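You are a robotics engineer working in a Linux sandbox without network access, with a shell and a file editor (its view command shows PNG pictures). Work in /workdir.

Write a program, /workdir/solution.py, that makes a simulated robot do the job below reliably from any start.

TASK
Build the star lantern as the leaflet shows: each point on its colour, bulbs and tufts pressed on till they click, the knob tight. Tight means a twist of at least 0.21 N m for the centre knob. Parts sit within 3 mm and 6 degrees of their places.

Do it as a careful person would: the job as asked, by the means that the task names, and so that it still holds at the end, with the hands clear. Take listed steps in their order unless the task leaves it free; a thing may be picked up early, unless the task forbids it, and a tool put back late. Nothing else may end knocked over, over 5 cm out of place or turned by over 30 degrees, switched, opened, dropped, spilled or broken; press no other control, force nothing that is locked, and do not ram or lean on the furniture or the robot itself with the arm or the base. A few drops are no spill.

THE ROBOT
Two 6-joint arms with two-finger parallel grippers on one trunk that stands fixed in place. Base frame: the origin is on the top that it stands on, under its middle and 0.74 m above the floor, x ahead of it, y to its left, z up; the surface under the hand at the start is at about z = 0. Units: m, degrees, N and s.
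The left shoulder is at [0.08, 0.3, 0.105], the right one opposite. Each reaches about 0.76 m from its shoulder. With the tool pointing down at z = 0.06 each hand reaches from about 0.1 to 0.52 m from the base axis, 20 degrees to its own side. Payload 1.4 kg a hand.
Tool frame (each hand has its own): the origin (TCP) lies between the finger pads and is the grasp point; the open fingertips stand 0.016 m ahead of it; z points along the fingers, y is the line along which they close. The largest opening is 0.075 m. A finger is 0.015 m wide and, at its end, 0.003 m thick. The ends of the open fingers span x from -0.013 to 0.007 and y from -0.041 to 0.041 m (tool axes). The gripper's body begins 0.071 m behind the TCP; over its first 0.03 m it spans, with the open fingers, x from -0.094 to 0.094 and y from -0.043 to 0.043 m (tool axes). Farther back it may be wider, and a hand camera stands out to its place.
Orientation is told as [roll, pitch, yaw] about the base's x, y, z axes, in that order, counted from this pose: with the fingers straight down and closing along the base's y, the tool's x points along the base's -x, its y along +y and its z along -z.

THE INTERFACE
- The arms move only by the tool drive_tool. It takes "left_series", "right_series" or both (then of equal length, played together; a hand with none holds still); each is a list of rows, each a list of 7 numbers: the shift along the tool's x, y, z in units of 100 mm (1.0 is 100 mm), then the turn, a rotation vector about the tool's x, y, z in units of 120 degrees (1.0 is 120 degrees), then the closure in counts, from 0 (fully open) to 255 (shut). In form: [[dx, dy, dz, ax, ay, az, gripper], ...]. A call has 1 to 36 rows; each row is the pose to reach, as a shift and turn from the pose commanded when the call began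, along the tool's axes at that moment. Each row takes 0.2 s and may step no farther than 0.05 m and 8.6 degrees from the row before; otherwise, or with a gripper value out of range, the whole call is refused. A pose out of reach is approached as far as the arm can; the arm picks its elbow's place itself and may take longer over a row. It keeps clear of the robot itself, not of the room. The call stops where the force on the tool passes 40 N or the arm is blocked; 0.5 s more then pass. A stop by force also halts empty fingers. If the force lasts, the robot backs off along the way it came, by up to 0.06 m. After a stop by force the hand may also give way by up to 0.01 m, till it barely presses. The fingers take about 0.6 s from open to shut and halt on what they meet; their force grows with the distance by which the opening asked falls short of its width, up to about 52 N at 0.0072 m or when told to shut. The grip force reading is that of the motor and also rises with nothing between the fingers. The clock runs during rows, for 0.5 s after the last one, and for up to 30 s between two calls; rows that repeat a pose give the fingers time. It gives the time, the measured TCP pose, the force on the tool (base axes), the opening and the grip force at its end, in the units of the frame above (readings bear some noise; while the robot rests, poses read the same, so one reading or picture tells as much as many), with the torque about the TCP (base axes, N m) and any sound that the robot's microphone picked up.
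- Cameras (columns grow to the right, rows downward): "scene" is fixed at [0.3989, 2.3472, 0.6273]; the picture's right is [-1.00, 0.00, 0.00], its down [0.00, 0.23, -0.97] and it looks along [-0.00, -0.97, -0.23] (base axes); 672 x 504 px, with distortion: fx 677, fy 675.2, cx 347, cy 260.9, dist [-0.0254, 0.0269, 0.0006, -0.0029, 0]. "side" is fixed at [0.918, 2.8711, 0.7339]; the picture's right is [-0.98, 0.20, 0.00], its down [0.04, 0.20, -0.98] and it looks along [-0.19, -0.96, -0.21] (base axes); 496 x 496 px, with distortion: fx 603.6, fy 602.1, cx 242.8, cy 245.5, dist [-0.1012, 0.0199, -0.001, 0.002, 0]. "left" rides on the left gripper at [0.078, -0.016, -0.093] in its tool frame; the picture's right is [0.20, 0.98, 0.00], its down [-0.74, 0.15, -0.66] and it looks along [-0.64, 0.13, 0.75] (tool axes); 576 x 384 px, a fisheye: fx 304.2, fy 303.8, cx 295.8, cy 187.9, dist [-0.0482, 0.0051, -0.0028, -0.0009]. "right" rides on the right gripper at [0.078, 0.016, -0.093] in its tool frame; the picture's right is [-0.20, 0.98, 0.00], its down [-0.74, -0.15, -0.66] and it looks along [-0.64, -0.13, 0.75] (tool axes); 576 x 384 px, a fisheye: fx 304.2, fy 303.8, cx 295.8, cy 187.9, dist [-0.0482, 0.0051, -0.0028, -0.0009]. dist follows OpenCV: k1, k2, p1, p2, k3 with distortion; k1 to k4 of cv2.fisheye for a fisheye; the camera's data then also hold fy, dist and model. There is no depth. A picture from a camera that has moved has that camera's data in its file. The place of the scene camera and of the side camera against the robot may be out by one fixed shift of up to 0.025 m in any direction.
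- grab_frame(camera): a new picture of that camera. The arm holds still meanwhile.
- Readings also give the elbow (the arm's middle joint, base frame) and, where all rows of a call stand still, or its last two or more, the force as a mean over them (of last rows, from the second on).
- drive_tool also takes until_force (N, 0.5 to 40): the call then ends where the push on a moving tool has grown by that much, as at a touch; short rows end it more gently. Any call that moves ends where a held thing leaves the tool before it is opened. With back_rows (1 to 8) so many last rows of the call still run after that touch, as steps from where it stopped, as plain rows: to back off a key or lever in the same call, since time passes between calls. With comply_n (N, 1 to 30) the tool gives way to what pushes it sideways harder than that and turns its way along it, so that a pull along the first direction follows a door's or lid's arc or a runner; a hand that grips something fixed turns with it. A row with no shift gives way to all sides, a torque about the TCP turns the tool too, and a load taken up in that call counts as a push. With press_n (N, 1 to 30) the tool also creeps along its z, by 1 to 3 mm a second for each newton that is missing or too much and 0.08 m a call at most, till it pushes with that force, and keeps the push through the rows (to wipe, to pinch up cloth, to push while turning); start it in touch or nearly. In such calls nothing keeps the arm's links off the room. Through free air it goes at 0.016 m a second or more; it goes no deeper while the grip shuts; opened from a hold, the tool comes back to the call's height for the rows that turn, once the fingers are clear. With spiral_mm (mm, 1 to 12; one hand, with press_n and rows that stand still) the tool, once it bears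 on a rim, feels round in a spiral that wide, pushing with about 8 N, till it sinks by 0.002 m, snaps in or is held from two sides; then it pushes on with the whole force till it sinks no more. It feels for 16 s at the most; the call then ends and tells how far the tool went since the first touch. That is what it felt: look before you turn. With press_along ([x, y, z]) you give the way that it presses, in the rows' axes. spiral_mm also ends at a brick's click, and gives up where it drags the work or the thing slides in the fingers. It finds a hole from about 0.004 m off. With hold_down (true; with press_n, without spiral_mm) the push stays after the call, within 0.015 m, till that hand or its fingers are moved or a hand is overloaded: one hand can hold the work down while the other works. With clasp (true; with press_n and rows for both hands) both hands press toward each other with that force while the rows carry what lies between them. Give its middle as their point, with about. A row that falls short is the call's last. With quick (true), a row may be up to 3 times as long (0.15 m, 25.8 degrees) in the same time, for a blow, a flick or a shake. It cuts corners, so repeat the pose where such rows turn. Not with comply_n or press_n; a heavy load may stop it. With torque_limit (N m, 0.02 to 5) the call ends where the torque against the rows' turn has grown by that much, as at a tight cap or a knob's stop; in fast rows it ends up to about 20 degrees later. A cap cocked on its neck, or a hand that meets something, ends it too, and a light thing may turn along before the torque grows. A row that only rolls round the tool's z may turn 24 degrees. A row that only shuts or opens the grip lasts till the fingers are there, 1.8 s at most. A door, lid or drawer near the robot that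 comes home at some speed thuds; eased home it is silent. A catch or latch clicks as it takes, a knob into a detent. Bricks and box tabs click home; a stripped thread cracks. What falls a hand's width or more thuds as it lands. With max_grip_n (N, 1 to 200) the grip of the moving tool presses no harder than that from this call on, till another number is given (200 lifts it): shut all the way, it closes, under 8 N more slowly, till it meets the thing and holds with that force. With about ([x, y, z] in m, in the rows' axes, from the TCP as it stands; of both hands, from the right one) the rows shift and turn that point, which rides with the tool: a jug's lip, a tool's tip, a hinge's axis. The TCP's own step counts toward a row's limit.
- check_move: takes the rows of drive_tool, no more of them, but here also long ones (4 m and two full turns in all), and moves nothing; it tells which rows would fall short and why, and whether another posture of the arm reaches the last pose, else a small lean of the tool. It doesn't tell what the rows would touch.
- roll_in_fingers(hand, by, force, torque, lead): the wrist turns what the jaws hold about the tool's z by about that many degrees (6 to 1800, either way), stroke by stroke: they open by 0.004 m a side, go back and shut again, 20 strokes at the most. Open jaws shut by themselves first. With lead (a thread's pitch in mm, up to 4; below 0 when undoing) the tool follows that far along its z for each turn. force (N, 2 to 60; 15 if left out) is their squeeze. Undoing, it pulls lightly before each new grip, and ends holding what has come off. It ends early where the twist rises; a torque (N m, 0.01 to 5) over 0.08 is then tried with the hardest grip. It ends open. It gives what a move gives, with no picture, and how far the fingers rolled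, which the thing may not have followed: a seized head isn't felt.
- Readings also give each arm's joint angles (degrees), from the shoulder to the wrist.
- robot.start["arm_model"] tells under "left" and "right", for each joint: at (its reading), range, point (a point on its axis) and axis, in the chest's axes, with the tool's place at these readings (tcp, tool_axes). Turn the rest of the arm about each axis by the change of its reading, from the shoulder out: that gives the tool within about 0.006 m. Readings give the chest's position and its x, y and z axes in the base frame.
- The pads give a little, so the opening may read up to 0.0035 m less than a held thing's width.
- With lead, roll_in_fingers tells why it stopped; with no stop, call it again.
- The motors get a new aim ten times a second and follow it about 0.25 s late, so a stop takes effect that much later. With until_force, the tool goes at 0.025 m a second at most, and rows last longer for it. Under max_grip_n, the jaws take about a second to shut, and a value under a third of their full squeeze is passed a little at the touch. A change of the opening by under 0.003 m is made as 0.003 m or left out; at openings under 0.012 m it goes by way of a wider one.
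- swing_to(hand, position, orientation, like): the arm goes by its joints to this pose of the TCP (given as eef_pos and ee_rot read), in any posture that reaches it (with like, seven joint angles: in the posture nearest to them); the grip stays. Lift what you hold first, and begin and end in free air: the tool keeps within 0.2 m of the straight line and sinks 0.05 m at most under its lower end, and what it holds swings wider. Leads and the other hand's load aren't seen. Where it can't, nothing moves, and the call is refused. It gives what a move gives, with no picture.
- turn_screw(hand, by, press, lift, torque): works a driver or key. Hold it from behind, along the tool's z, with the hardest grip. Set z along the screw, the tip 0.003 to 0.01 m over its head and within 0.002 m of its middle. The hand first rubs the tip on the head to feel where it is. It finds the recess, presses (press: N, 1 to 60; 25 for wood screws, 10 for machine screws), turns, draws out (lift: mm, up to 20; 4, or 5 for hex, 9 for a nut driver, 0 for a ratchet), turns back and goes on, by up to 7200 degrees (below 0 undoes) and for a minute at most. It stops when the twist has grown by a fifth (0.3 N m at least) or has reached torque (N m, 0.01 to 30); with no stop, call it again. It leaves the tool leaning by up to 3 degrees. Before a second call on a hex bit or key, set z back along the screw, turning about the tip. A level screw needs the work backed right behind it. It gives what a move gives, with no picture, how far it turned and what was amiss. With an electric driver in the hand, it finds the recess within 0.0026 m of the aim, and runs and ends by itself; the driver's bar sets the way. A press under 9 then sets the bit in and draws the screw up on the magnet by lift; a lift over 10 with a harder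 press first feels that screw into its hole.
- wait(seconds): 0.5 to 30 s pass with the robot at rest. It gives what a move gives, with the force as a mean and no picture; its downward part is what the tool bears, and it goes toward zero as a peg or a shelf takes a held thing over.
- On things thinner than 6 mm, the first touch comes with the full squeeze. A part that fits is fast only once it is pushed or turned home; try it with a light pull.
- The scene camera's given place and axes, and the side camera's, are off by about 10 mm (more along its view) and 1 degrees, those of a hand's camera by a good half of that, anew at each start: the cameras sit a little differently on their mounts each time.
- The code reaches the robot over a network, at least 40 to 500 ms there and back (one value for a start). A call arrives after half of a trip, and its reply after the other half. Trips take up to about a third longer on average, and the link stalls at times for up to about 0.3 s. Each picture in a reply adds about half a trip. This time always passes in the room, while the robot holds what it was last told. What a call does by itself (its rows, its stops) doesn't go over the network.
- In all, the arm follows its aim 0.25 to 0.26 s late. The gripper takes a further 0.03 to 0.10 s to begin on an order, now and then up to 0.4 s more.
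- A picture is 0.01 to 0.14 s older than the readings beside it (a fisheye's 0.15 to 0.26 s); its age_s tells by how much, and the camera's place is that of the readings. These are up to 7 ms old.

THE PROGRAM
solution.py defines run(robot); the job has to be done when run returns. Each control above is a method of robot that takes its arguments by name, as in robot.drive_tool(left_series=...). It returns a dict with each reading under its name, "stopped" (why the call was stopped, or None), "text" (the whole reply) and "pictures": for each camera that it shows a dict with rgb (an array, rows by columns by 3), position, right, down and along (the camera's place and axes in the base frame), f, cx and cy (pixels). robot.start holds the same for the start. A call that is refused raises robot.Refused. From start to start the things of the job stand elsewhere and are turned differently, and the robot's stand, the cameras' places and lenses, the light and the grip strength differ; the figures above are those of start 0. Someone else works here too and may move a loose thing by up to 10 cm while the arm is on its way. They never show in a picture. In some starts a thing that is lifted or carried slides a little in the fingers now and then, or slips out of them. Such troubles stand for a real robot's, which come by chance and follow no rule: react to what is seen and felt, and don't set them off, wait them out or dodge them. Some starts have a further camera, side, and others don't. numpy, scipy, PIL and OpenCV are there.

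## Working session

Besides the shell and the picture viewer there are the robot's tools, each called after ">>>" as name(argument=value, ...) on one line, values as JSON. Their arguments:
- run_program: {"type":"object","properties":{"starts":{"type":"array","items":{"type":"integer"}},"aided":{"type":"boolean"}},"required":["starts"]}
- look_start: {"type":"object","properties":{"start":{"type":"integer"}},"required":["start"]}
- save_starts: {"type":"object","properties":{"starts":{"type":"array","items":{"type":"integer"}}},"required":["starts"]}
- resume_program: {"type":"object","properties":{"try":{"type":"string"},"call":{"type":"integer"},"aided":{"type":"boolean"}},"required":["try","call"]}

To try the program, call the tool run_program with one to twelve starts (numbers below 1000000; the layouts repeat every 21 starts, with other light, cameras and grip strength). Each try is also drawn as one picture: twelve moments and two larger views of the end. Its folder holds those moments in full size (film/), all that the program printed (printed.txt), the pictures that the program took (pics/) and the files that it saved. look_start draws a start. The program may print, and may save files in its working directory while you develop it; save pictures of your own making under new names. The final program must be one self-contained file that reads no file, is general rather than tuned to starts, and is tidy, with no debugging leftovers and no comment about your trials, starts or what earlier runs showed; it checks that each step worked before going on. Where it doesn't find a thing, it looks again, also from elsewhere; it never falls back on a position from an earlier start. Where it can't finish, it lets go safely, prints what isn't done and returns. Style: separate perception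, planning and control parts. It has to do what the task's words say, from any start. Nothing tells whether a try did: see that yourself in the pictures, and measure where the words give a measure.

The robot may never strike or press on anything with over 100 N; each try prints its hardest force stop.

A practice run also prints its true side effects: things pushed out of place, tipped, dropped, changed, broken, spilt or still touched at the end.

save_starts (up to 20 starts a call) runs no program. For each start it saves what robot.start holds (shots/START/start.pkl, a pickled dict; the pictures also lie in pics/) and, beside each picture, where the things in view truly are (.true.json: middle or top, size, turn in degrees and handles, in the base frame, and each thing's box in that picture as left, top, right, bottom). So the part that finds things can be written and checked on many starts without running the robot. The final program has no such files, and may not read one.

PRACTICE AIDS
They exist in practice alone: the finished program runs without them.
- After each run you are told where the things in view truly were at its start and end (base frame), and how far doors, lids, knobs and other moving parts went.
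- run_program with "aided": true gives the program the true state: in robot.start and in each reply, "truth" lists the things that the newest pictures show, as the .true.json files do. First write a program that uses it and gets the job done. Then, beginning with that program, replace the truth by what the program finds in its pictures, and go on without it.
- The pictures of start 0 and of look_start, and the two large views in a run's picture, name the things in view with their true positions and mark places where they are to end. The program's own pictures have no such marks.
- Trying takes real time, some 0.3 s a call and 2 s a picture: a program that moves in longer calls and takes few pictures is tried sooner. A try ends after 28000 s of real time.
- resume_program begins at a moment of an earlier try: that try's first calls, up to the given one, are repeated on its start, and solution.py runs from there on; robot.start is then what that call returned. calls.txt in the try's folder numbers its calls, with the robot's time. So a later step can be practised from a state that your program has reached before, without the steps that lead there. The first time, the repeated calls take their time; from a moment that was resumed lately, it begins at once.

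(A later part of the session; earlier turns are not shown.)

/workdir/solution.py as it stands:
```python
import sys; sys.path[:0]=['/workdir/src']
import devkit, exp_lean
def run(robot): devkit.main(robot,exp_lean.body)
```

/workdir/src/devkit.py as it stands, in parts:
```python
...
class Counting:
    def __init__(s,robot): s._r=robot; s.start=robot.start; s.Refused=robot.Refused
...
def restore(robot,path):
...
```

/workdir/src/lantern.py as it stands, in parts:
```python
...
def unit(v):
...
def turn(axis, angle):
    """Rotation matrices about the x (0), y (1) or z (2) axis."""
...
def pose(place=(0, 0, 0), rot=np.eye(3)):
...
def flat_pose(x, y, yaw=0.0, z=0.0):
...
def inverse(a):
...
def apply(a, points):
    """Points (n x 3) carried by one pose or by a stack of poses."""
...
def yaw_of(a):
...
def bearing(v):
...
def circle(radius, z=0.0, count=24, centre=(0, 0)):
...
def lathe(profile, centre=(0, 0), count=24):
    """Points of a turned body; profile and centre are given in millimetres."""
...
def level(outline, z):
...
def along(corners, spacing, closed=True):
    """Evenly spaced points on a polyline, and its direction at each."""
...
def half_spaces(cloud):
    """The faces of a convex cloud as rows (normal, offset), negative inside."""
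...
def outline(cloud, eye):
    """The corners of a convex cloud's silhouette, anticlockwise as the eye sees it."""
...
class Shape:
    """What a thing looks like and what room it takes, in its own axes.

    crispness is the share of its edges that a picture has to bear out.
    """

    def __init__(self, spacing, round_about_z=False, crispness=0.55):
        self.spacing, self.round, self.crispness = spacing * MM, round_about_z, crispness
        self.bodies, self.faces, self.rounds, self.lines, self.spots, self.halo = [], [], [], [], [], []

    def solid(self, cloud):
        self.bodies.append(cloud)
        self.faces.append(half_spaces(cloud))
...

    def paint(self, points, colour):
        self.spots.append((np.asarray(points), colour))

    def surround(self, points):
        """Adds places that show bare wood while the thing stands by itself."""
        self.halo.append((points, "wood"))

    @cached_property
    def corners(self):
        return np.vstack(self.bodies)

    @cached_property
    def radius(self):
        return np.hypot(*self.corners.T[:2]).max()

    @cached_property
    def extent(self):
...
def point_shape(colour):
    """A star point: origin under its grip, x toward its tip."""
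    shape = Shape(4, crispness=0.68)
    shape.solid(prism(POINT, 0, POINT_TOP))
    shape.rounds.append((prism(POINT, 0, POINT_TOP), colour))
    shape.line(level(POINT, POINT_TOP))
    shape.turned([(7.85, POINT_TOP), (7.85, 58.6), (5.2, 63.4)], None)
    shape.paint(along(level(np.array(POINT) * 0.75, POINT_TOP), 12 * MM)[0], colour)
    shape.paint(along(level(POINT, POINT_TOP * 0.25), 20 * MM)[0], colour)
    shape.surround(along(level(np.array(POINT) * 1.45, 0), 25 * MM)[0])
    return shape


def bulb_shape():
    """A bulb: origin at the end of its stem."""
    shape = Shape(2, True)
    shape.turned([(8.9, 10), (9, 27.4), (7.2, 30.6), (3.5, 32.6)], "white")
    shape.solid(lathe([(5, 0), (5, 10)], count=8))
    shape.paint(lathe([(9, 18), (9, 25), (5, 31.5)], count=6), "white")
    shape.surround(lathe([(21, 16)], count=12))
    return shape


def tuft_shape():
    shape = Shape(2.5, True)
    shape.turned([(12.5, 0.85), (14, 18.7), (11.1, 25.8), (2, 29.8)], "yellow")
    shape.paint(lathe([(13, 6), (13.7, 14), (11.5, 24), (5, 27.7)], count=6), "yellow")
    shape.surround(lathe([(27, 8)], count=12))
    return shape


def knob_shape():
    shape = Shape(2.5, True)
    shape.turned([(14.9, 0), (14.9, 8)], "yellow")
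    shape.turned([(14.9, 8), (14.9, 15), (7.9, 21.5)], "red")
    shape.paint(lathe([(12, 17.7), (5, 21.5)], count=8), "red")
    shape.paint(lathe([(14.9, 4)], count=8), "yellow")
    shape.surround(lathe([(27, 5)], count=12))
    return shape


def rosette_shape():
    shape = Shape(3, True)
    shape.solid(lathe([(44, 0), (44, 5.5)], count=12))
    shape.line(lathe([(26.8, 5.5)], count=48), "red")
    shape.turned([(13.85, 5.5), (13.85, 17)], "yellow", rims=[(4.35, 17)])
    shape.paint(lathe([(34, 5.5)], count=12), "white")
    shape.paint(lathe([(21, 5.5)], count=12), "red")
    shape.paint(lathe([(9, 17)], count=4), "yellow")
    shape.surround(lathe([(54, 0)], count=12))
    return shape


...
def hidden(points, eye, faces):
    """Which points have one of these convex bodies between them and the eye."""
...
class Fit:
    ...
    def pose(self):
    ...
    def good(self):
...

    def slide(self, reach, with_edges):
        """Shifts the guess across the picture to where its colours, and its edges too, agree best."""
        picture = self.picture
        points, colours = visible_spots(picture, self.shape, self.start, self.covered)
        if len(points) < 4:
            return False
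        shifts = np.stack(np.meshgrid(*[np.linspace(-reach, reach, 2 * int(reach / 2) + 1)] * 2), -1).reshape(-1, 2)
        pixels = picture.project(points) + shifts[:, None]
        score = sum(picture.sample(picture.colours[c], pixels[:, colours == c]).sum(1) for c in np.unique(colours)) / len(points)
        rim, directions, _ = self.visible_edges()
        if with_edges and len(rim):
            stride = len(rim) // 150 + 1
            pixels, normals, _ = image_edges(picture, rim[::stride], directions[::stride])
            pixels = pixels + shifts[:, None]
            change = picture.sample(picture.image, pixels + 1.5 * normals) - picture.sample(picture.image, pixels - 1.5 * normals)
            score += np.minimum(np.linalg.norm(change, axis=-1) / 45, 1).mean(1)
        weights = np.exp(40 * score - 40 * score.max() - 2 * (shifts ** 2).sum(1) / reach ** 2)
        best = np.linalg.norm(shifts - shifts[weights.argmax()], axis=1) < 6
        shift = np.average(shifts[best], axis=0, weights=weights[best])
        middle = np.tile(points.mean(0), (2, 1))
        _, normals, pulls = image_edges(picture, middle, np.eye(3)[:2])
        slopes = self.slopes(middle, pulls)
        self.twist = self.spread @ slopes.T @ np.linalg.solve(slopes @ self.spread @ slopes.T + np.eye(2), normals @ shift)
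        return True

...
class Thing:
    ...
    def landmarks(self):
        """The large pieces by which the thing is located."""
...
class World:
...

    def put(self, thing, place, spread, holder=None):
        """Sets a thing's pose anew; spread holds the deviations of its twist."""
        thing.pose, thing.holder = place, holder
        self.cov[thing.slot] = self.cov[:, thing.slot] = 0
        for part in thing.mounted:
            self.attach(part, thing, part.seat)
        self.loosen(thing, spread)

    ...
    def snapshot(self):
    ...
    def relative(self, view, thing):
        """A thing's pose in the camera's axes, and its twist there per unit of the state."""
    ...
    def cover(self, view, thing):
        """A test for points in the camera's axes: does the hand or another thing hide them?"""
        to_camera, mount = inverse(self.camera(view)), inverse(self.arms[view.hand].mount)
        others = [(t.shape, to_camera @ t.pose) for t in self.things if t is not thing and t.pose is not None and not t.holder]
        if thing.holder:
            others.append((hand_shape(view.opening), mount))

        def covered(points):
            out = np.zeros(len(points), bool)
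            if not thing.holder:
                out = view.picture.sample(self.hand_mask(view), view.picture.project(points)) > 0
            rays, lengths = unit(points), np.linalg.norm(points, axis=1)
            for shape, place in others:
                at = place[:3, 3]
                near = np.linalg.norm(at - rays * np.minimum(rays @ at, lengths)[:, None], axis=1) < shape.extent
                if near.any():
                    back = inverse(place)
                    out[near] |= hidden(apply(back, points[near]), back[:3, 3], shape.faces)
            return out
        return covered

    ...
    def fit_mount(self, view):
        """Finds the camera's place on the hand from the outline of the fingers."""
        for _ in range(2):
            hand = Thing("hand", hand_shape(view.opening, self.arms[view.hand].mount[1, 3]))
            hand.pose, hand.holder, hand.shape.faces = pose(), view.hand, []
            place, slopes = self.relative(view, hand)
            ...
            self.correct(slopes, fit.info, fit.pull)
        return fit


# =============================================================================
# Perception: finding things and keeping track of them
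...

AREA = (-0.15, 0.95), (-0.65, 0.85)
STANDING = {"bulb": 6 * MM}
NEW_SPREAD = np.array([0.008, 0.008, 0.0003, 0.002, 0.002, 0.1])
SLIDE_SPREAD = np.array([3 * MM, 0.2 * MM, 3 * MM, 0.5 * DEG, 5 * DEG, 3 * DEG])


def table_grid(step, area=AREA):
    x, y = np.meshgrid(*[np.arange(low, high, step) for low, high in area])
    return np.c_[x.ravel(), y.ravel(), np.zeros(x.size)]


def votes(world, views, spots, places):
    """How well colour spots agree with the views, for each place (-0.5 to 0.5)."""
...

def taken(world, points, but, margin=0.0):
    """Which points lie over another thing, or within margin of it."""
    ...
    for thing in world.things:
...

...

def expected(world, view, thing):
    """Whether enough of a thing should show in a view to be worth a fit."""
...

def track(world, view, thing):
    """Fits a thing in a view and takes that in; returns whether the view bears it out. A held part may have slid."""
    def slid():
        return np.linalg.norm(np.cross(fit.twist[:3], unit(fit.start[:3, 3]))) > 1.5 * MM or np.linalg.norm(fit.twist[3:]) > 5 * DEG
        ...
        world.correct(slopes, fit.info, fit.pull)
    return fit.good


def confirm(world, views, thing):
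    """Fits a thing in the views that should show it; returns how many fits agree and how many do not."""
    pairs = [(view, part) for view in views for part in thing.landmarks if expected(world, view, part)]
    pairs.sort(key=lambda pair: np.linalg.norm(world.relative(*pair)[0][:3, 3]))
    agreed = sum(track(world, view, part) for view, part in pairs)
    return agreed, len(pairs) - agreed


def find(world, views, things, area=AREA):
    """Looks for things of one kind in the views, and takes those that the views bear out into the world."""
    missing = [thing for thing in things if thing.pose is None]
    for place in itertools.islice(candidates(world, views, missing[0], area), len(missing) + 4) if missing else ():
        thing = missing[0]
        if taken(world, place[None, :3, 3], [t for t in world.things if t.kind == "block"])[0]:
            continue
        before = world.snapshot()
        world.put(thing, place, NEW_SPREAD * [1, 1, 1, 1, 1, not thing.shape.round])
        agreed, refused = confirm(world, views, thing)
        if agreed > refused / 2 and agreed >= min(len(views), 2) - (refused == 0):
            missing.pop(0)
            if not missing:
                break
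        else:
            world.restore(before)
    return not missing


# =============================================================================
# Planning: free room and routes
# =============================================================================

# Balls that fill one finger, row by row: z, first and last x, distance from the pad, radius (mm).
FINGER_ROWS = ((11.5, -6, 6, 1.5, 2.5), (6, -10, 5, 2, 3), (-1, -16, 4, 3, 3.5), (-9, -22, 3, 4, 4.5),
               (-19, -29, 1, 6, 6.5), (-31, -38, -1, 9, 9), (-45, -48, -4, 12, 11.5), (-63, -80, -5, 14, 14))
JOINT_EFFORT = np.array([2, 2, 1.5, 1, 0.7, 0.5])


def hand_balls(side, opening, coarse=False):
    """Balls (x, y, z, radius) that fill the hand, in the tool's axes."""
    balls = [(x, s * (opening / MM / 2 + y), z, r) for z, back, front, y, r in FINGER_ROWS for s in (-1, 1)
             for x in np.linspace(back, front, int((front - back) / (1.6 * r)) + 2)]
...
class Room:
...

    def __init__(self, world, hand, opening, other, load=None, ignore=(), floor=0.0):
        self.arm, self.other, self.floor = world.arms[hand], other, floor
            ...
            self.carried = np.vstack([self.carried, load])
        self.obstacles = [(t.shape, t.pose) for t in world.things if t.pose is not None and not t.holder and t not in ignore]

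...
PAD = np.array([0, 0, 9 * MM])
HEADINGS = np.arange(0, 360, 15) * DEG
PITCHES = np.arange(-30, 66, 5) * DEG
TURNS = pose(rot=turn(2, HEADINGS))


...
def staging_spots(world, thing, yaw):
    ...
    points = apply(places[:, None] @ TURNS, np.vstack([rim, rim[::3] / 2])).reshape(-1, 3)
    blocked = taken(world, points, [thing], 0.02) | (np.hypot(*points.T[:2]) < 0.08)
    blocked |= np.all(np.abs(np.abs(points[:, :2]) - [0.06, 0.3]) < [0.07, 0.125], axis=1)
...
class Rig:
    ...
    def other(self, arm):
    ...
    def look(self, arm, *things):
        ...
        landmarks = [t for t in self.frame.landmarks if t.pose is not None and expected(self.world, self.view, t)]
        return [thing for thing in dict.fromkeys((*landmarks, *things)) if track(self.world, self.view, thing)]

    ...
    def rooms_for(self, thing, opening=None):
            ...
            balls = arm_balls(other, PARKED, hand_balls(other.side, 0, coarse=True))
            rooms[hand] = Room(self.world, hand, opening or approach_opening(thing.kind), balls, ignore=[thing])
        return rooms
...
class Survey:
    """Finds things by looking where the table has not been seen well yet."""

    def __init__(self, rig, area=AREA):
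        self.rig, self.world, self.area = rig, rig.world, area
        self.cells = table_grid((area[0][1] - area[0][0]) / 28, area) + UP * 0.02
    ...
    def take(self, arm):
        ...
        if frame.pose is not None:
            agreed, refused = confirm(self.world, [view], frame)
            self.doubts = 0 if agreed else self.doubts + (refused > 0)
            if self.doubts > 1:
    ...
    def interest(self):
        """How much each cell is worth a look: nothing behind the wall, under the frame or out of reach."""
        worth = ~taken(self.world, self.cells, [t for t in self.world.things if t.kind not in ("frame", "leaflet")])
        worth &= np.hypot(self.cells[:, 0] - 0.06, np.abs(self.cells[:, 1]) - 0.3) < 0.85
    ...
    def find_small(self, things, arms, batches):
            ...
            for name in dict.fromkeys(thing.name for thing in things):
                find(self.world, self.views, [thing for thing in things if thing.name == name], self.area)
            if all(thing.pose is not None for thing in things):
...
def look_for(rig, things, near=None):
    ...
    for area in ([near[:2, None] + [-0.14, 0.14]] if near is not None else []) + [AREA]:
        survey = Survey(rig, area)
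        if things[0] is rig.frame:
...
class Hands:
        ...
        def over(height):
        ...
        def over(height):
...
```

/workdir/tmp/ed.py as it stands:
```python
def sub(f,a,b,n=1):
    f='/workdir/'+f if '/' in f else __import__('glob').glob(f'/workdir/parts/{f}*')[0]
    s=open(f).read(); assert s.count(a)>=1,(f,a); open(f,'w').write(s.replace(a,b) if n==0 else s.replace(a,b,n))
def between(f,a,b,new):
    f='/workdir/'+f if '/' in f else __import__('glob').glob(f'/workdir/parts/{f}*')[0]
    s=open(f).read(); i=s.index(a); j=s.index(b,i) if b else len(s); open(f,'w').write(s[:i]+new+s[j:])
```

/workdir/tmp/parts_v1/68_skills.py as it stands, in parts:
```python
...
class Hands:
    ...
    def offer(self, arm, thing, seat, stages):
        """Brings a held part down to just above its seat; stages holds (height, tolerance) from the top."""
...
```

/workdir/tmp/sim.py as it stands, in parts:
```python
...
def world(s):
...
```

```bash
cd /workdir && cat runs/036_start42/log.txt | cut -c1-120
```

```text
pitch -20 low -7
   10 [ 13.56   8.5   42.09 138.93] [-1.53 -1.5  -1.33 -1.5 ]
   7 [ 11.01   5.94  39.53 136.33] [-1.08 -1.06 -0.89 -1.1 ]
   4 [  8.77   3.7   37.28 134.01] [-0.32 -0.3  -0.14 -0.42]
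   1 [  8.38   3.31  36.86 133.64] [2.29 2.31 2.44 2.21]
   -2 [  8.38   3.28  36.64 133.71] [5.29 5.28 5.22 5.28]
   -5 [  8.46   3.29  36.18 133.88] [8.37 8.29 7.76 8.45]
pitch -45 low -21
   10 [ 32.56  21.71   9.03 158.65] [-1.41 -1.37 -0.97 -1.26]
   7 [ 29.96  19.12   6.57 155.98] [-1.01 -0.96 -0.43 -0.93]
   4 [ 28.11  17.27   4.68 154.17] [0.14 0.19 0.68 0.26]
   1 [ 25.99  15.16   2.63 152.  ] [1.02 1.08 1.63 1.1 ]
   -2 [ 26.23  15.39   2.86 152.25] [4.26 4.31 4.86 4.34]
   -5 [ 26.09  15.26   2.71 152.11] [7.12 7.17 7.71 7.2 ]
   -8 [ 26.19  15.35   2.82 152.18] [10.21 10.27 10.82 10.27]
pitch -55 low -40
   10 [ 52.65  40.01   9.04 172.34] [-1.52 -1.47 -0.96 -1.25]
   7 [ 49.54  36.88   5.68 169.12] [-1.63 -1.61 -1.32 -1.47]
   4 [ 48.11  35.49   4.81 167.81] [-0.06  0.01  0.81  0.22]
   1 [ 46.7   34.06   3.06 166.28] [1.53 1.57 2.06 1.69]
   -2 [ 46.52  33.86   2.69 166.02] [4.35 4.38 4.69 4.43]
   -5 [ 46.74  34.08   2.87 166.23] [7.57 7.59 7.87 7.64]
   -8 [ 46.88  34.21   2.99 166.35] [10.7  10.73 10.99 10.76]
pitch -65 low -57
   10 [ 64.23  50.39   4.85 174.75] [-8.8  -8.54 -5.15 -7.55]
   7 [ 64.58  50.68   4.38 174.7 ] [-5.45 -5.25 -2.62 -4.61]
   4 [ 65.19  51.24   4.3  175.01] [-1.85 -1.69  0.3  -1.29]
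   1 [ 64.9   50.95   3.92 174.7 ] [0.87 1.02 2.92 1.4 ]
   -2 [ 65.13  51.15   3.8  174.82] [4.1  4.22 5.8  4.51]
   -5 [ 65.1   51.11   3.76 174.79] [7.06 7.18 8.76 7.48]
pitch 20 low -7
   10 [ 10.11  15.78 107.41  87.26] [0.11 0.13 0.2  0.  ]
   7 [  7.67  13.3  104.77  85.09] [0.67 0.65 0.56 0.84]
   4 [  4.24   9.9  101.53  81.38] [0.24 0.25 0.32 0.13]
   1 [ 2.39  8.02 99.49 79.81] [1.39 1.37 1.28 1.55]
   -2 [ 2.13  7.77 99.28 79.47] [4.13 4.11 4.07 4.21]
   -5 [ 2.15  7.79 99.3  79.5 ] [7.15 7.14 7.09 7.25]
   -8 [ 2.14  7.79 99.33 79.45] [10.14 10.14 10.12 10.2 ]
pitch 50 low -13
   10 [ 13.76  25.94 133.77  29.61] [0.2  0.16 0.13 0.61]
   7 [ 10.54  22.72 130.57  26.41] [-0.02 -0.06 -0.07  0.41]
   4 [  7.97  20.15 127.99  23.86] [0.41 0.37 0.36 0.86]
   1 [  4.95  17.15 125.    20.64] [0.39 0.37 0.36 0.64]
   -2 [  2.16  14.36 122.21  17.82] [0.6  0.58 0.57 0.82]
   -5 [  0.89  13.2  121.09  15.2 ] [2.33 2.42 2.45 1.2 ]
   -8 [  0.59  12.91 120.8   14.79] [5.03 5.13 5.17 3.79]
   -11 [  0.5   12.82 120.71  14.7 ] [7.94 8.04 8.07 6.7 ]
pitch 60 low -36
   10 [ 35.27  48.95 155.93  29.3 ] [-0.71 -0.77 -0.66  0.3 ]
   7 [ 31.69  45.37 152.36  25.89] [-1.29 -1.36 -1.23 -0.11]
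   4 [ 29.67  43.36 150.34  23.67] [-0.31 -0.37 -0.25  0.67]
   1 [ 26.35  40.03 147.01  20.33] [-0.63 -0.7  -0.58  0.33]
   -2 [ 23.13  36.83 143.79  16.92] [-0.85 -0.9  -0.8  -0.08]
   -5 [ 19.65  33.35 140.29  13.38] [-1.34 -1.38 -1.3  -0.62]
   -8 [ 17.07  30.78 137.71  10.63] [-0.91 -0.95 -0.88 -0.37]
   -11 [ 16.82  30.53 137.47  10.55] [1.84 1.8  1.88 2.55]
   -14 [ 16.69  30.4  137.33  10.23] [4.71 4.67 4.74 5.23]
   -17 [ 16.58  30.3  137.22  10.12] [7.6  7.57 7.63 8.12]
pitch 70 low -58
   10 [ 56.97  71.76 174.37  29.71] [-1.22 -1.29 -1.29  0.71]
   7 [ 53.88  68.67 171.16  26.45] [-1.31 -1.37 -1.51  0.45]
   4 [ 52.51  67.3  169.72  25.17] [0.32 0.26 0.06 2.17]
   1 [ 47.89  62.68 165.21  20.52] [-1.3  -1.37 -1.45  0.52]
   -2 [ 44.79  59.58 162.12  17.44] [-1.4  -1.47 -1.55  0.44]
   -5 [ 42.36  57.15 159.71  15.04] [-0.83 -0.89 -0.95  1.04]
   -8 [ 42.42  57.22 159.73  14.87] [2.23 2.17 2.07 3.87]
   -11 [ 42.09  56.9  159.39  14.53] [4.9  4.85 4.73 6.53]
   -14 [ 42.39  57.19 159.7   14.84] [8.2  8.14 8.03 9.84]
```

```bash
cd /workdir; cp -r parts tmp/parts_v2; cd tmp && cat > e2.py <<'EOF'
from ed import *
# shapes
sub('20','''    crispness is the share of its edges that a picture has to bear out.
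''','''    crispness is the share of its edges that a picture has to bear out;
    rests are the poses in which it may lie over the origin once it has fallen over.
''')
sub('20','''        self.bodies, self.faces, self.rounds, self.lines, self.spots, self.halo = [], [], [], [], [], []
''','''        self.bodies, self.faces, self.rounds, self.lines, self.spots, self.halo, self.rests = ([] for _ in range(7))
''')
sub('20','''    @cached_property
    def corners(self):''','''    def topple(self, tilt, side=0.0):
        """Adds a rest in which the shape is tilted toward the side with that bearing."""
        rot = turn(1, tilt) @ turn(2, -side)
        low, high = np.percentile(np.vstack(self.bodies) @ rot.T, (0, 100), axis=0)
        self.rests.append(pose(-np.r_[(low + high)[:2] / 2, low[2]], rot))

    @cached_property
    def corners(self):''')
sub('20','''    shape.surround(along(level(np.array(POINT) * 1.45, 0), 25 * MM)[0])
''','''    for side in np.roll(POINT, -1, axis=0) - POINT:
        shape.topple(90 * DEG, bearing(side) - 90 * DEG)
''')
sub('20','''    shape.surround(lathe([(21, 16)], count=12))
''','''    shape.topple(90 * DEG)
''')
sub('20','''    shape.surround(lathe([(27, 8)], count=12))
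''','''    shape.topple(90 * DEG)
    shape.topple(180 * DEG)
''')
sub('20','''    shape.paint(lathe([(14.9, 4)], count=8), "yellow")
    shape.surround(lathe([(27, 5)], count=12))
''','''    shape.paint(lathe([(14.9, 4), (10, 0)], count=8), "yellow")
    shape.topple(90 * DEG)
    shape.topple(180 * DEG)
''')
sub('20','''    shape.surround(lathe([(54, 0)], count=12))
''','')
between('45','AREA = ','def table_grid','''AREA = (-0.15, 0.95), (-0.65, 0.85)
IN_BLOCK, SMALL, LARGE = 6 * MM, 0.02, 0.1
NEW_SPREAD = np.array([0.008, 0.008, 0.0003, 0.002, 0.002, 0.1])
LEANING_SPREAD = np.array([5 * MM, 5 * MM, 4 * MM, 8 * DEG, 8 * DEG, 15 * DEG])
SLIDE_SPREAD = np.array([3 * MM, 0.2 * MM, 3 * MM, 0.5 * DEG, 5 * DEG, 3 * DEG])
HEADINGS = np.arange(0, 360, 15) * DEG
TURNS = pose(rot=turn(2, HEADINGS))


''')
sub('55','''HEADINGS = np.arange(0, 360, 15) * DEG
''','')
sub('55','''TURNS = pose(rot=turn(2, HEADINGS))
''','')
between('45','def taken(','def expected(','''def over_cloud(points, cloud, margin):
    """Which points lie over a convex cloud, or within margin of it."""
    sides = half_spaces(cloud[:, :2])
    return (points[:, :2] @ sides[:, :2].T + sides[:, 2]).max(1) < margin


def taken(things, points, margin=0.0):
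    """Which points lie over one of these things, or within margin of it."""
    out = np.zeros(len(points), bool)
    for thing in things:
        for body in [circle(0.145)] if thing.kind == "frame" else thing.shape.bodies:
            out |= over_cloud(points, apply(thing.pose, body), margin)
    return out


def on_top(things, cells):
    """The cells, lifted onto whatever of these things stands there."""
    for cloud in (apply(thing.pose, body) for thing in things for body in thing.shape.bodies):
        cells = np.maximum(cells, np.where(over_cloud(cells, cloud, 0)[:, None], [-9, -9, cloud[:, 2].max()], -9))
    return cells


def appearance(thing, rest):
    """A thing in a resting pose as seen from above: a key spot near its middle, its colour spots, and points round it."""
    shape, eye = thing.shape, apply(inverse(rest), 10 * UP[None])[0]
    spots = [(p[~hidden(p + 2 * MM * unit(eye), eye, shape.faces)], c) for p, c in shape.spots]
    spots = [(apply(rest, p), c) for p, c in spots if len(p) and all(c != part.colour for part in thing.mounted)]
    spots += [(apply(part.seat, p), c) for part in thing.landmarks[1:] for p, c in part.shape.spots]
    points, colour = min(spots, key=lambda group: np.hypot(*group[0].T[:2]).min())
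    key = (circle(0.008, 0.02, 3), "white") if thing.kind == "frame" else (points[[np.hypot(*points.T[:2]).argmin()]] * UP, colour)
    corners = apply(rest, shape.corners)
    rim, directions = along(outline(corners * [1, 1, 0], UP), shape.radius / 2.5)
    height = corners[:, 2].max()
    return key, spots, rim + np.cross(directions, UP) * (0.003 + 0.4 * height) + UP * 0.3 * height


def candidates(world, views, thing, rest, cells):
    """The likeliest places of a thing that lies in a resting pose on one of the cells, best first."""
    shape, step = thing.shape, grid_step(thing)
    key, spots, ring = appearance(thing, rest)
    turning = not shape.round or abs(rest[2, 2]) < 0.5

    def merit(places, stride=1):
        score = votes(world, views, [(p[::stride], c) for p, c in spots + shape.halo], places)
        return score if shape.halo else score - 0.6 * votes(world, views, [(ring[::stride], key[1])], places)

    score = votes(world, views, [key], pose(cells)) + (len(thing.landmarks) > 1)
    cells, score = cells[score > 0], score[score > 0]
    if shape.radius < LARGE:
        score -= votes(world, views, [(circle(np.hypot(*ring.T[:2]).max(), 0.005, 6), key[1])], pose(cells))
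    cells = cells[np.argsort(-score)[:2500 if shape.radius > LARGE else 500]]
    places = (pose(cells[:, None]) @ TURNS[:None if turning else 1]).reshape(-1, 4, 4)
    for stride in (4, 1):
        score = merit(places, stride)
        best = np.argsort(-score)[:600]
        places, score = places[best], score[best]
    nearby = np.array(list(itertools.product((-1, -0.5, 0, 0.5, 1), repeat=3))) * [step, step, 12 * DEG * turning]
    nearby, found = flat_pose(*np.unique(nearby, axis=0).T), []
    for place in places[score > 0.05]:
        if all(np.linalg.norm(place[:3, 3] - other[:3, 3]) > 3 * step for other in found):
            found.append(place)
            score = merit(place @ nearby)
            weights = np.exp(70 * (score - score.max()))
            middle = np.average(np.c_[nearby[:, :2, 3], yaw_of(nearby)], axis=0, weights=weights)
            yield place @ flat_pose(*middle)


def grid_step(thing):
    return np.clip(thing.shape.radius / 3.5, 3.5 * MM, 15 * MM)


''')
between('45','def track(','    def slid','''def track(world, view, thing):
    """Fits a thing in a view, and takes the fit in if it is good. A held part may have slid."""
''')
sub('45','''    return fit.good


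def confirm''','''    return fit


def confirm''')
between('45','def confirm(',None,'''def confirm(world, views, thing):
    """Fits a thing in the views that should show it, the nearest first."""
    pairs = [(view, part) for view in views for part in thing.landmarks if expected(world, view, part)]
    pairs.sort(key=lambda pair: np.linalg.norm(world.relative(*pair)[0][:3, 3]))
    return [track(world, view, part) for view, part in pairs]


def proof(world, views, thing, place, spread):
    """By how much the views bear out a thing near a place; above 0 if they do."""
    before = world.snapshot()
    world.put(thing, place, spread)
    fits = confirm(world, views, thing)
    world.restore(before)
    agreed = sum(fit.good for fit in fits)
    if 3 * agreed <= len(fits) or agreed < min(len(views), 2) - (agreed == len(fits)):
        return -1.0
    return (sum(fit.match for fit in fits) + 0.275) / (len(fits) + 0.5) - (0.5 if thing.shape.radius > LARGE else 0.69)


def guesses(world, views, thing, area, count, fallen):
    """Places at which a thing may be, each with its spread and with the proof that it needs beyond the usual."""
    cells, others = table_grid(grid_step(thing), area), world.standing(but=thing)
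    free = cells[~taken([t for t in others if t.kind != "block"], cells, 6 * MM)]
    usual = pose(UP * IN_BLOCK * (thing.kind == "bulb"))
    for place in itertools.islice(candidates(world, views, thing, usual, free), count):
        yield place @ usual, NEW_SPREAD * [1, 1, 1, 1, 1, not thing.shape.round], 0.0
    if fallen:
        frame, small = next(t for t in others if t.kind == "frame"), [t for t in others if t.shape.radius < SMALL]
        cells = cells[~taken(small + [t for t in others if t.kind == "leaflet"], cells, 4 * MM)]
        cells = on_top([t for t in others if t.kind != "leaflet"], cells)
        for seat in SEATS[thing.name] if thing.shape.radius > SMALL else ():
            yield frame.pose @ seat, LEANING_SPREAD, 0.0
        for rest in [pose()] + thing.shape.rests:
            spins = TURNS[::3] if thing.shape.round and abs(rest[2, 2]) < 0.5 else TURNS[:1]
            for place in itertools.islice(candidates(world, views, thing, rest, cells), count):
                for spin in spins:
                    yield place @ spin @ rest, NEW_SPREAD * [0.6, 0.6, 1, 1, 1, 2.5], 0.02
                    yield place @ spin @ rest, LEANING_SPREAD, 0.07


def find(world, views, things, area=AREA, fallen=False):
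    """Looks for things of one kind in the views, and takes those that they bear out best into the world.

    If they may have fallen, they are looked for in all their rests, and on top of other things too.
    """
    missing = [thing for thing in things if thing.pose is None]
    offers = [(proof(world, views, missing[0], place, spread) - extra, place, spread)
              for place, spread, extra in guesses(world, views, missing[0], area, len(missing) + 3, fallen)] if missing else []
    log_offers(offers)
    for merit, place, spread in sorted(offers, key=lambda offer: -offer[0]):
        if merit > 0 and missing:
            before, rivals = world.snapshot(), [thing for thing in things if thing.pose is not None and not thing.holder]
            world.put(missing[0], place, spread)
            confirm(world, views, missing[0])
            if taken(rivals, apply(missing[0].pose, missing[0].shape.corners).mean(0, keepdims=True), 4 * MM)[0]:
                world.restore(before)
            else:
                missing.pop(0)
    return not missing
''')
sub('40','''    def put(self, thing''','''    def standing(self, but=None):
        """The things whose places are known, apart from those in a hand."""
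        return [thing for thing in self.things if thing.pose is not None and not thing.holder and thing is not but]

    def put(self, thing''')
sub('40','''for t in self.things if t is not thing and t.pose is not None and not t.holder]''','''for t in self.standing(but=thing)]''')
sub('50','''[(t.shape, t.pose) for t in world.things if t.pose is not None and not t.holder and t not in ignore]''','''[(thing.shape, thing.pose) for thing in world.standing(but=ignore)]''')
sub('50','ignore=(), floor','ignore=None, floor')
sub('65','ignore=[thing]','ignore=thing')
sub('65','if track(self.world, self.view, thing)]','if track(self.world, self.view, thing).good]')
sub('67','''            agreed, refused = confirm(self.world, [view], frame)
            self.doubts = 0 if agreed else self.doubts + (refused > 0)''','''            fits = confirm(self.world, [view], frame)
            self.doubts = 0 if any(fit.good for fit in fits) else self.doubts + bool(fits)''')
sub('67','''~taken(self.world, self.cells, [t for t in self.world.things if t.kind not in ("frame", "leaflet")])''','''~taken([t for t in self.world.standing() if t.kind == "leaflet" or t.kind == "frame" and not self.fallen], self.cells)''')
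sub('67','''    def __init__(self, rig, area=AREA):
        self.rig, self.world, self.area = rig, rig.world, area''','''    def __init__(self, rig, area=AREA, fallen=False):
        self.rig, self.world, self.area, self.fallen = rig, rig.world, area, fallen''')
sub('67','''if thing.name == name], self.area)''','''if thing.name == name], self.area, self.fallen)''')
sub('67','''survey = Survey(rig, area)''','''survey = Survey(rig, area, fallen=True)''')
sub('55','taken(world, points, [thing], 0.02)','taken(world.standing(but=thing), points, 0.02)')
EOF
python e2.py; cd ..; grep -n "taken(\|track(\|confirm(\|STANDING" parts/57* parts/6* parts/7*; cat parts/57_reach.py
```

```text
parts/57_reach.py:46:    free = ~taken(world, ways.reshape(-1, 3), [point], 0.01).reshape(len(shifts), -1).any(1)
parts/65_rig.py:52:        return [thing for thing in dict.fromkeys((*landmarks, *things)) if track(self.world, self.view, thing).good]
parts/67_survey.py:22:            fits = confirm(self.world, [view], frame)
parts/67_survey.py:30:        worth = ~taken([t for t in self.world.standing() if t.kind == "leaflet" or t.kind == "frame" and not self.fallen], self.cells)
parts/67_survey.py:95:    confirm(world, survey.views, rig.leaflet)


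# =============================================================================
# Planning: bringing far things within reach
# =============================================================================

FAIR_REACH, BEST_REACH, HANDY_POINT, FRAME_ROOM = (0.22, 0.42), (0.3, 0.38), 0.65, 0.18
SHUT_TIPS = np.array([(x, y, z) for x, z in FINGERTIPS[:, ::2] for y in (-2.5 * MM, 2.5 * MM)])


def reach_to(places):
    """The distance of places from the nearer arm."""
    return np.min([np.linalg.norm((places - chain.base)[..., :2], axis=-1) for chain in CHAINS.values()], axis=0)


def plan_frame_shift(world, frame, band):
    """A free shift over the table that brings the frame's distance from an arm toward a band; or None."""
    def misfit(places):
        return np.abs(reach_to(places) - np.clip(reach_to(places), *band))

    centre, shifts = frame.pose[:3, 3] * [1, 1, 0], table_grid(0.01, [(-0.11, 0.115)] * 2)
    shifts = shifts[np.abs(np.linalg.norm(shifts, axis=1) - 0.065) < 0.05]
    others = [t for t in world.things if t.pose is not None and t is not frame and t not in frame.mounted]
    rims = np.vstack([apply(t.pose, footprint(body, 10 * MM)) for t in others for body in t.shape.bodies]) * [1, 1, 0]
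    needed = np.minimum(np.linalg.norm(rims - centre, axis=1) - 0.003, FRAME_ROOM)
    free = np.all(from_segment(rims, centre, centre + shifts) > needed, axis=1)
    gains = misfit(centre) - misfit(centre + shifts)
    worth = np.where(free & (gains > 0.025), gains - 0.25 * np.linalg.norm(shifts, axis=1), 0)
    worth[np.linalg.norm(centre + shifts, axis=1) < min(np.linalg.norm(centre), 0.3)] = 0
    return shifts[worth.argmax()] if worth.max() > 0 else None


def plan_slide(rooms, kind, place, shift):
    """The hand and the grip with which a handle of a kind is slid from a place by shift; or None."""
    costs = np.array([np.max([grip_costs(room, kind, shifted(place, shift * share), 0.03) for share in (0, 0.5, 1)], axis=0)
                      for room in rooms.values()])
    hand, pitch, heading = np.unravel_index(costs.argmin(), costs.shape)
    return (list(rooms)[hand], grip_pose(kind, HEADINGS[heading], PITCHES[pitch])) if np.isfinite(costs.min()) else None


def nearer_places(world, rooms, point):
    """Free shifts over the table after which a far point can be gripped, and what that costs; best first."""
    shifts = table_grid(0.015, [(-0.135, 0.14)] * 2)
    lengths, reach = np.linalg.norm(shifts, axis=1), reach_to(point.pose[:3, 3] + shifts)
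    ways = apply(point.pose, footprint(point.shape.corners, 8 * MM)) + shifts[:, None, None] * np.linspace(0.25, 1, 7)[:, None, None]
    free = ~taken(world, ways.reshape(-1, 3), [point], 0.01).reshape(len(shifts), -1).any(1)
    shifts = shifts[free & (lengths < 0.14) & (reach < reach_to(point.pose[:3, 3]) - 0.015) & (reach > HANDY_POINT - 0.02)]
    costs = np.array([min(grip_costs(room, point.kind, shifted(point.pose, shift)).min() for room in rooms.values())
                      + 10 * np.linalg.norm(shift) for shift in shifts])
    return [(shifts[i], costs[i]) for i in np.argsort(costs) if np.isfinite(costs[i])]


def plan_draw(places, rooms, point):
    """The hand, the spot of its fingertips and its pose on a point's top, and the shift to one of the places; or None."""
    lead, swing, pitch, roll = np.reshape(np.meshgrid(np.arange(14, 25, 5) * MM, np.arange(-15, 16, 5) * DEG,
                                                      np.arange(50, 73, 4) * DEG, np.arange(-105, 106, 15) * DEG), (4, -1))
    offers = []
    for hand, room in rooms.items():
        away = unit((point.pose[:3, 3] - room.arm.chain.base) * [1, 1, 0])
        rots = tool_turn(bearing(away) + swing, pitch, roll)
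        tips = SHUT_TIPS[(rots @ SHUT_TIPS.T)[:, 2].argmin(1)]
        tools = pose(point.pose[:3, 3] + UP * POINT_TOP * MM - lead[:, None] * away - np.einsum("nij,nj->ni", rots, tips), rots)
        at_start = tool_costs(room, tools, 0.03) + 150 * lead
        able = np.argsort(at_start)[:150]
        for shift, cost in places[:12]:
            costs = at_start[able] + tool_costs(room, shifted(tools[able], shift / 2), 0.03) + tool_costs(room, shifted(tools[able], shift), 0.03)
            best = able[costs.argmin()]
            offers.append((cost + costs.min() / 3, hand, tips[best], inverse(point.pose) @ tools[best], shift))
    best = min(offers, key=lambda offer: offer[0], default=(np.inf,))
    return best[1:] if np.isfinite(best[0]) else None
```

```bash
cd /workdir; ls; ls parts tmp src; wc -l parts/*; cat build.py
```

```text
build.py
parts
pics
runs
shots
solution.py
src
start0
tmp
parts:
10_geometry.py
20_shapes.py
30_vision.py
40_world.py
45_search.py
50_room.py
52_views.py
55_grips.py
57_reach.py
60_control.py
65_rig.py
67_survey.py
68_skills.py
70_task.py

src:
__pycache__
dev0.py
devkit.py
exp_b.py
exp_drop.py
exp_lean.py
exp_survey.py
final.py
kin0.py
lantern.py
vis0.py

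tmp:
__pycache__
a.png
b.png
b0.png
b1.png
b1.py
b2.png
b3.png
b4.png
ba.pkl
ba.py
ba0.py
ba1.txt
c.png
campose.pkl
campose.py
cams.pkl
col0.py
crop.py
devkit_v1.py
dv.py
e1.py
e2.py
ed.py
fing.pkl
fing0.py
fing1.py
fing2.py
fitframe.py
fits.py
gather1.py
hy.py
k3.py
k4.py
k5.py
k6.py
kerr.py
kerr2.py
lay.png
lay.py
leaf.py
lg.sh
m.py
mv.py
off.py
pal.pkl
pal.py
parts_v1
parts_v2
plot.py
resume.txt
s0.png
s1.txt
s12.png
s16.png
s2.txt
s4.png
s8.png
sc2.py
seat.pkl
seat1.py
seg.py
selfcol.py
sh.py
shapefit.py
sim.py
sim_a.txt
sim_b.txt
sum.py
sv.py
t1.py
t2.py
t3.py
t4.py
t5.py
t6.py
t7.py
t8.py
top.py
z.py
   145 parts/10_geometry.py
   265 parts/20_shapes.py
   107 parts/30_vision.py
   422 parts/40_world.py
   196 parts/45_search.py
   155 parts/50_room.py
    40 parts/52_views.py
   157 parts/55_grips.py
    70 parts/57_reach.py
   205 parts/60_control.py
    81 parts/65_rig.py
   135 parts/67_survey.py
   278 parts/68_skills.py
   197 parts/70_task.py
  2453 total
import glob,sys,re
src=''.join(open(f).read() for f in sorted(glob.glob('/workdir/parts/[0-9]*.py')))
open('/workdir/src/lantern.py','w').write(src)
final=''.join(l for l in src.splitlines(True) if not re.match(r'\s*log(_\w+)?\(',l) and not l.rstrip().endswith('# dev'))
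compile(final,'final','exec'); open('/workdir/src/final.py','w').write(final)
if 'final' in sys.argv: open('/workdir/solution.py','w').write(final)
if 'dev' in sys.argv: open('/workdir/solution.py','w').write("import sys; sys.path[:0]=['/workdir/src']\nimport devkit\ndef run(robot): devkit.main(robot,devkit.whole)\n")
```

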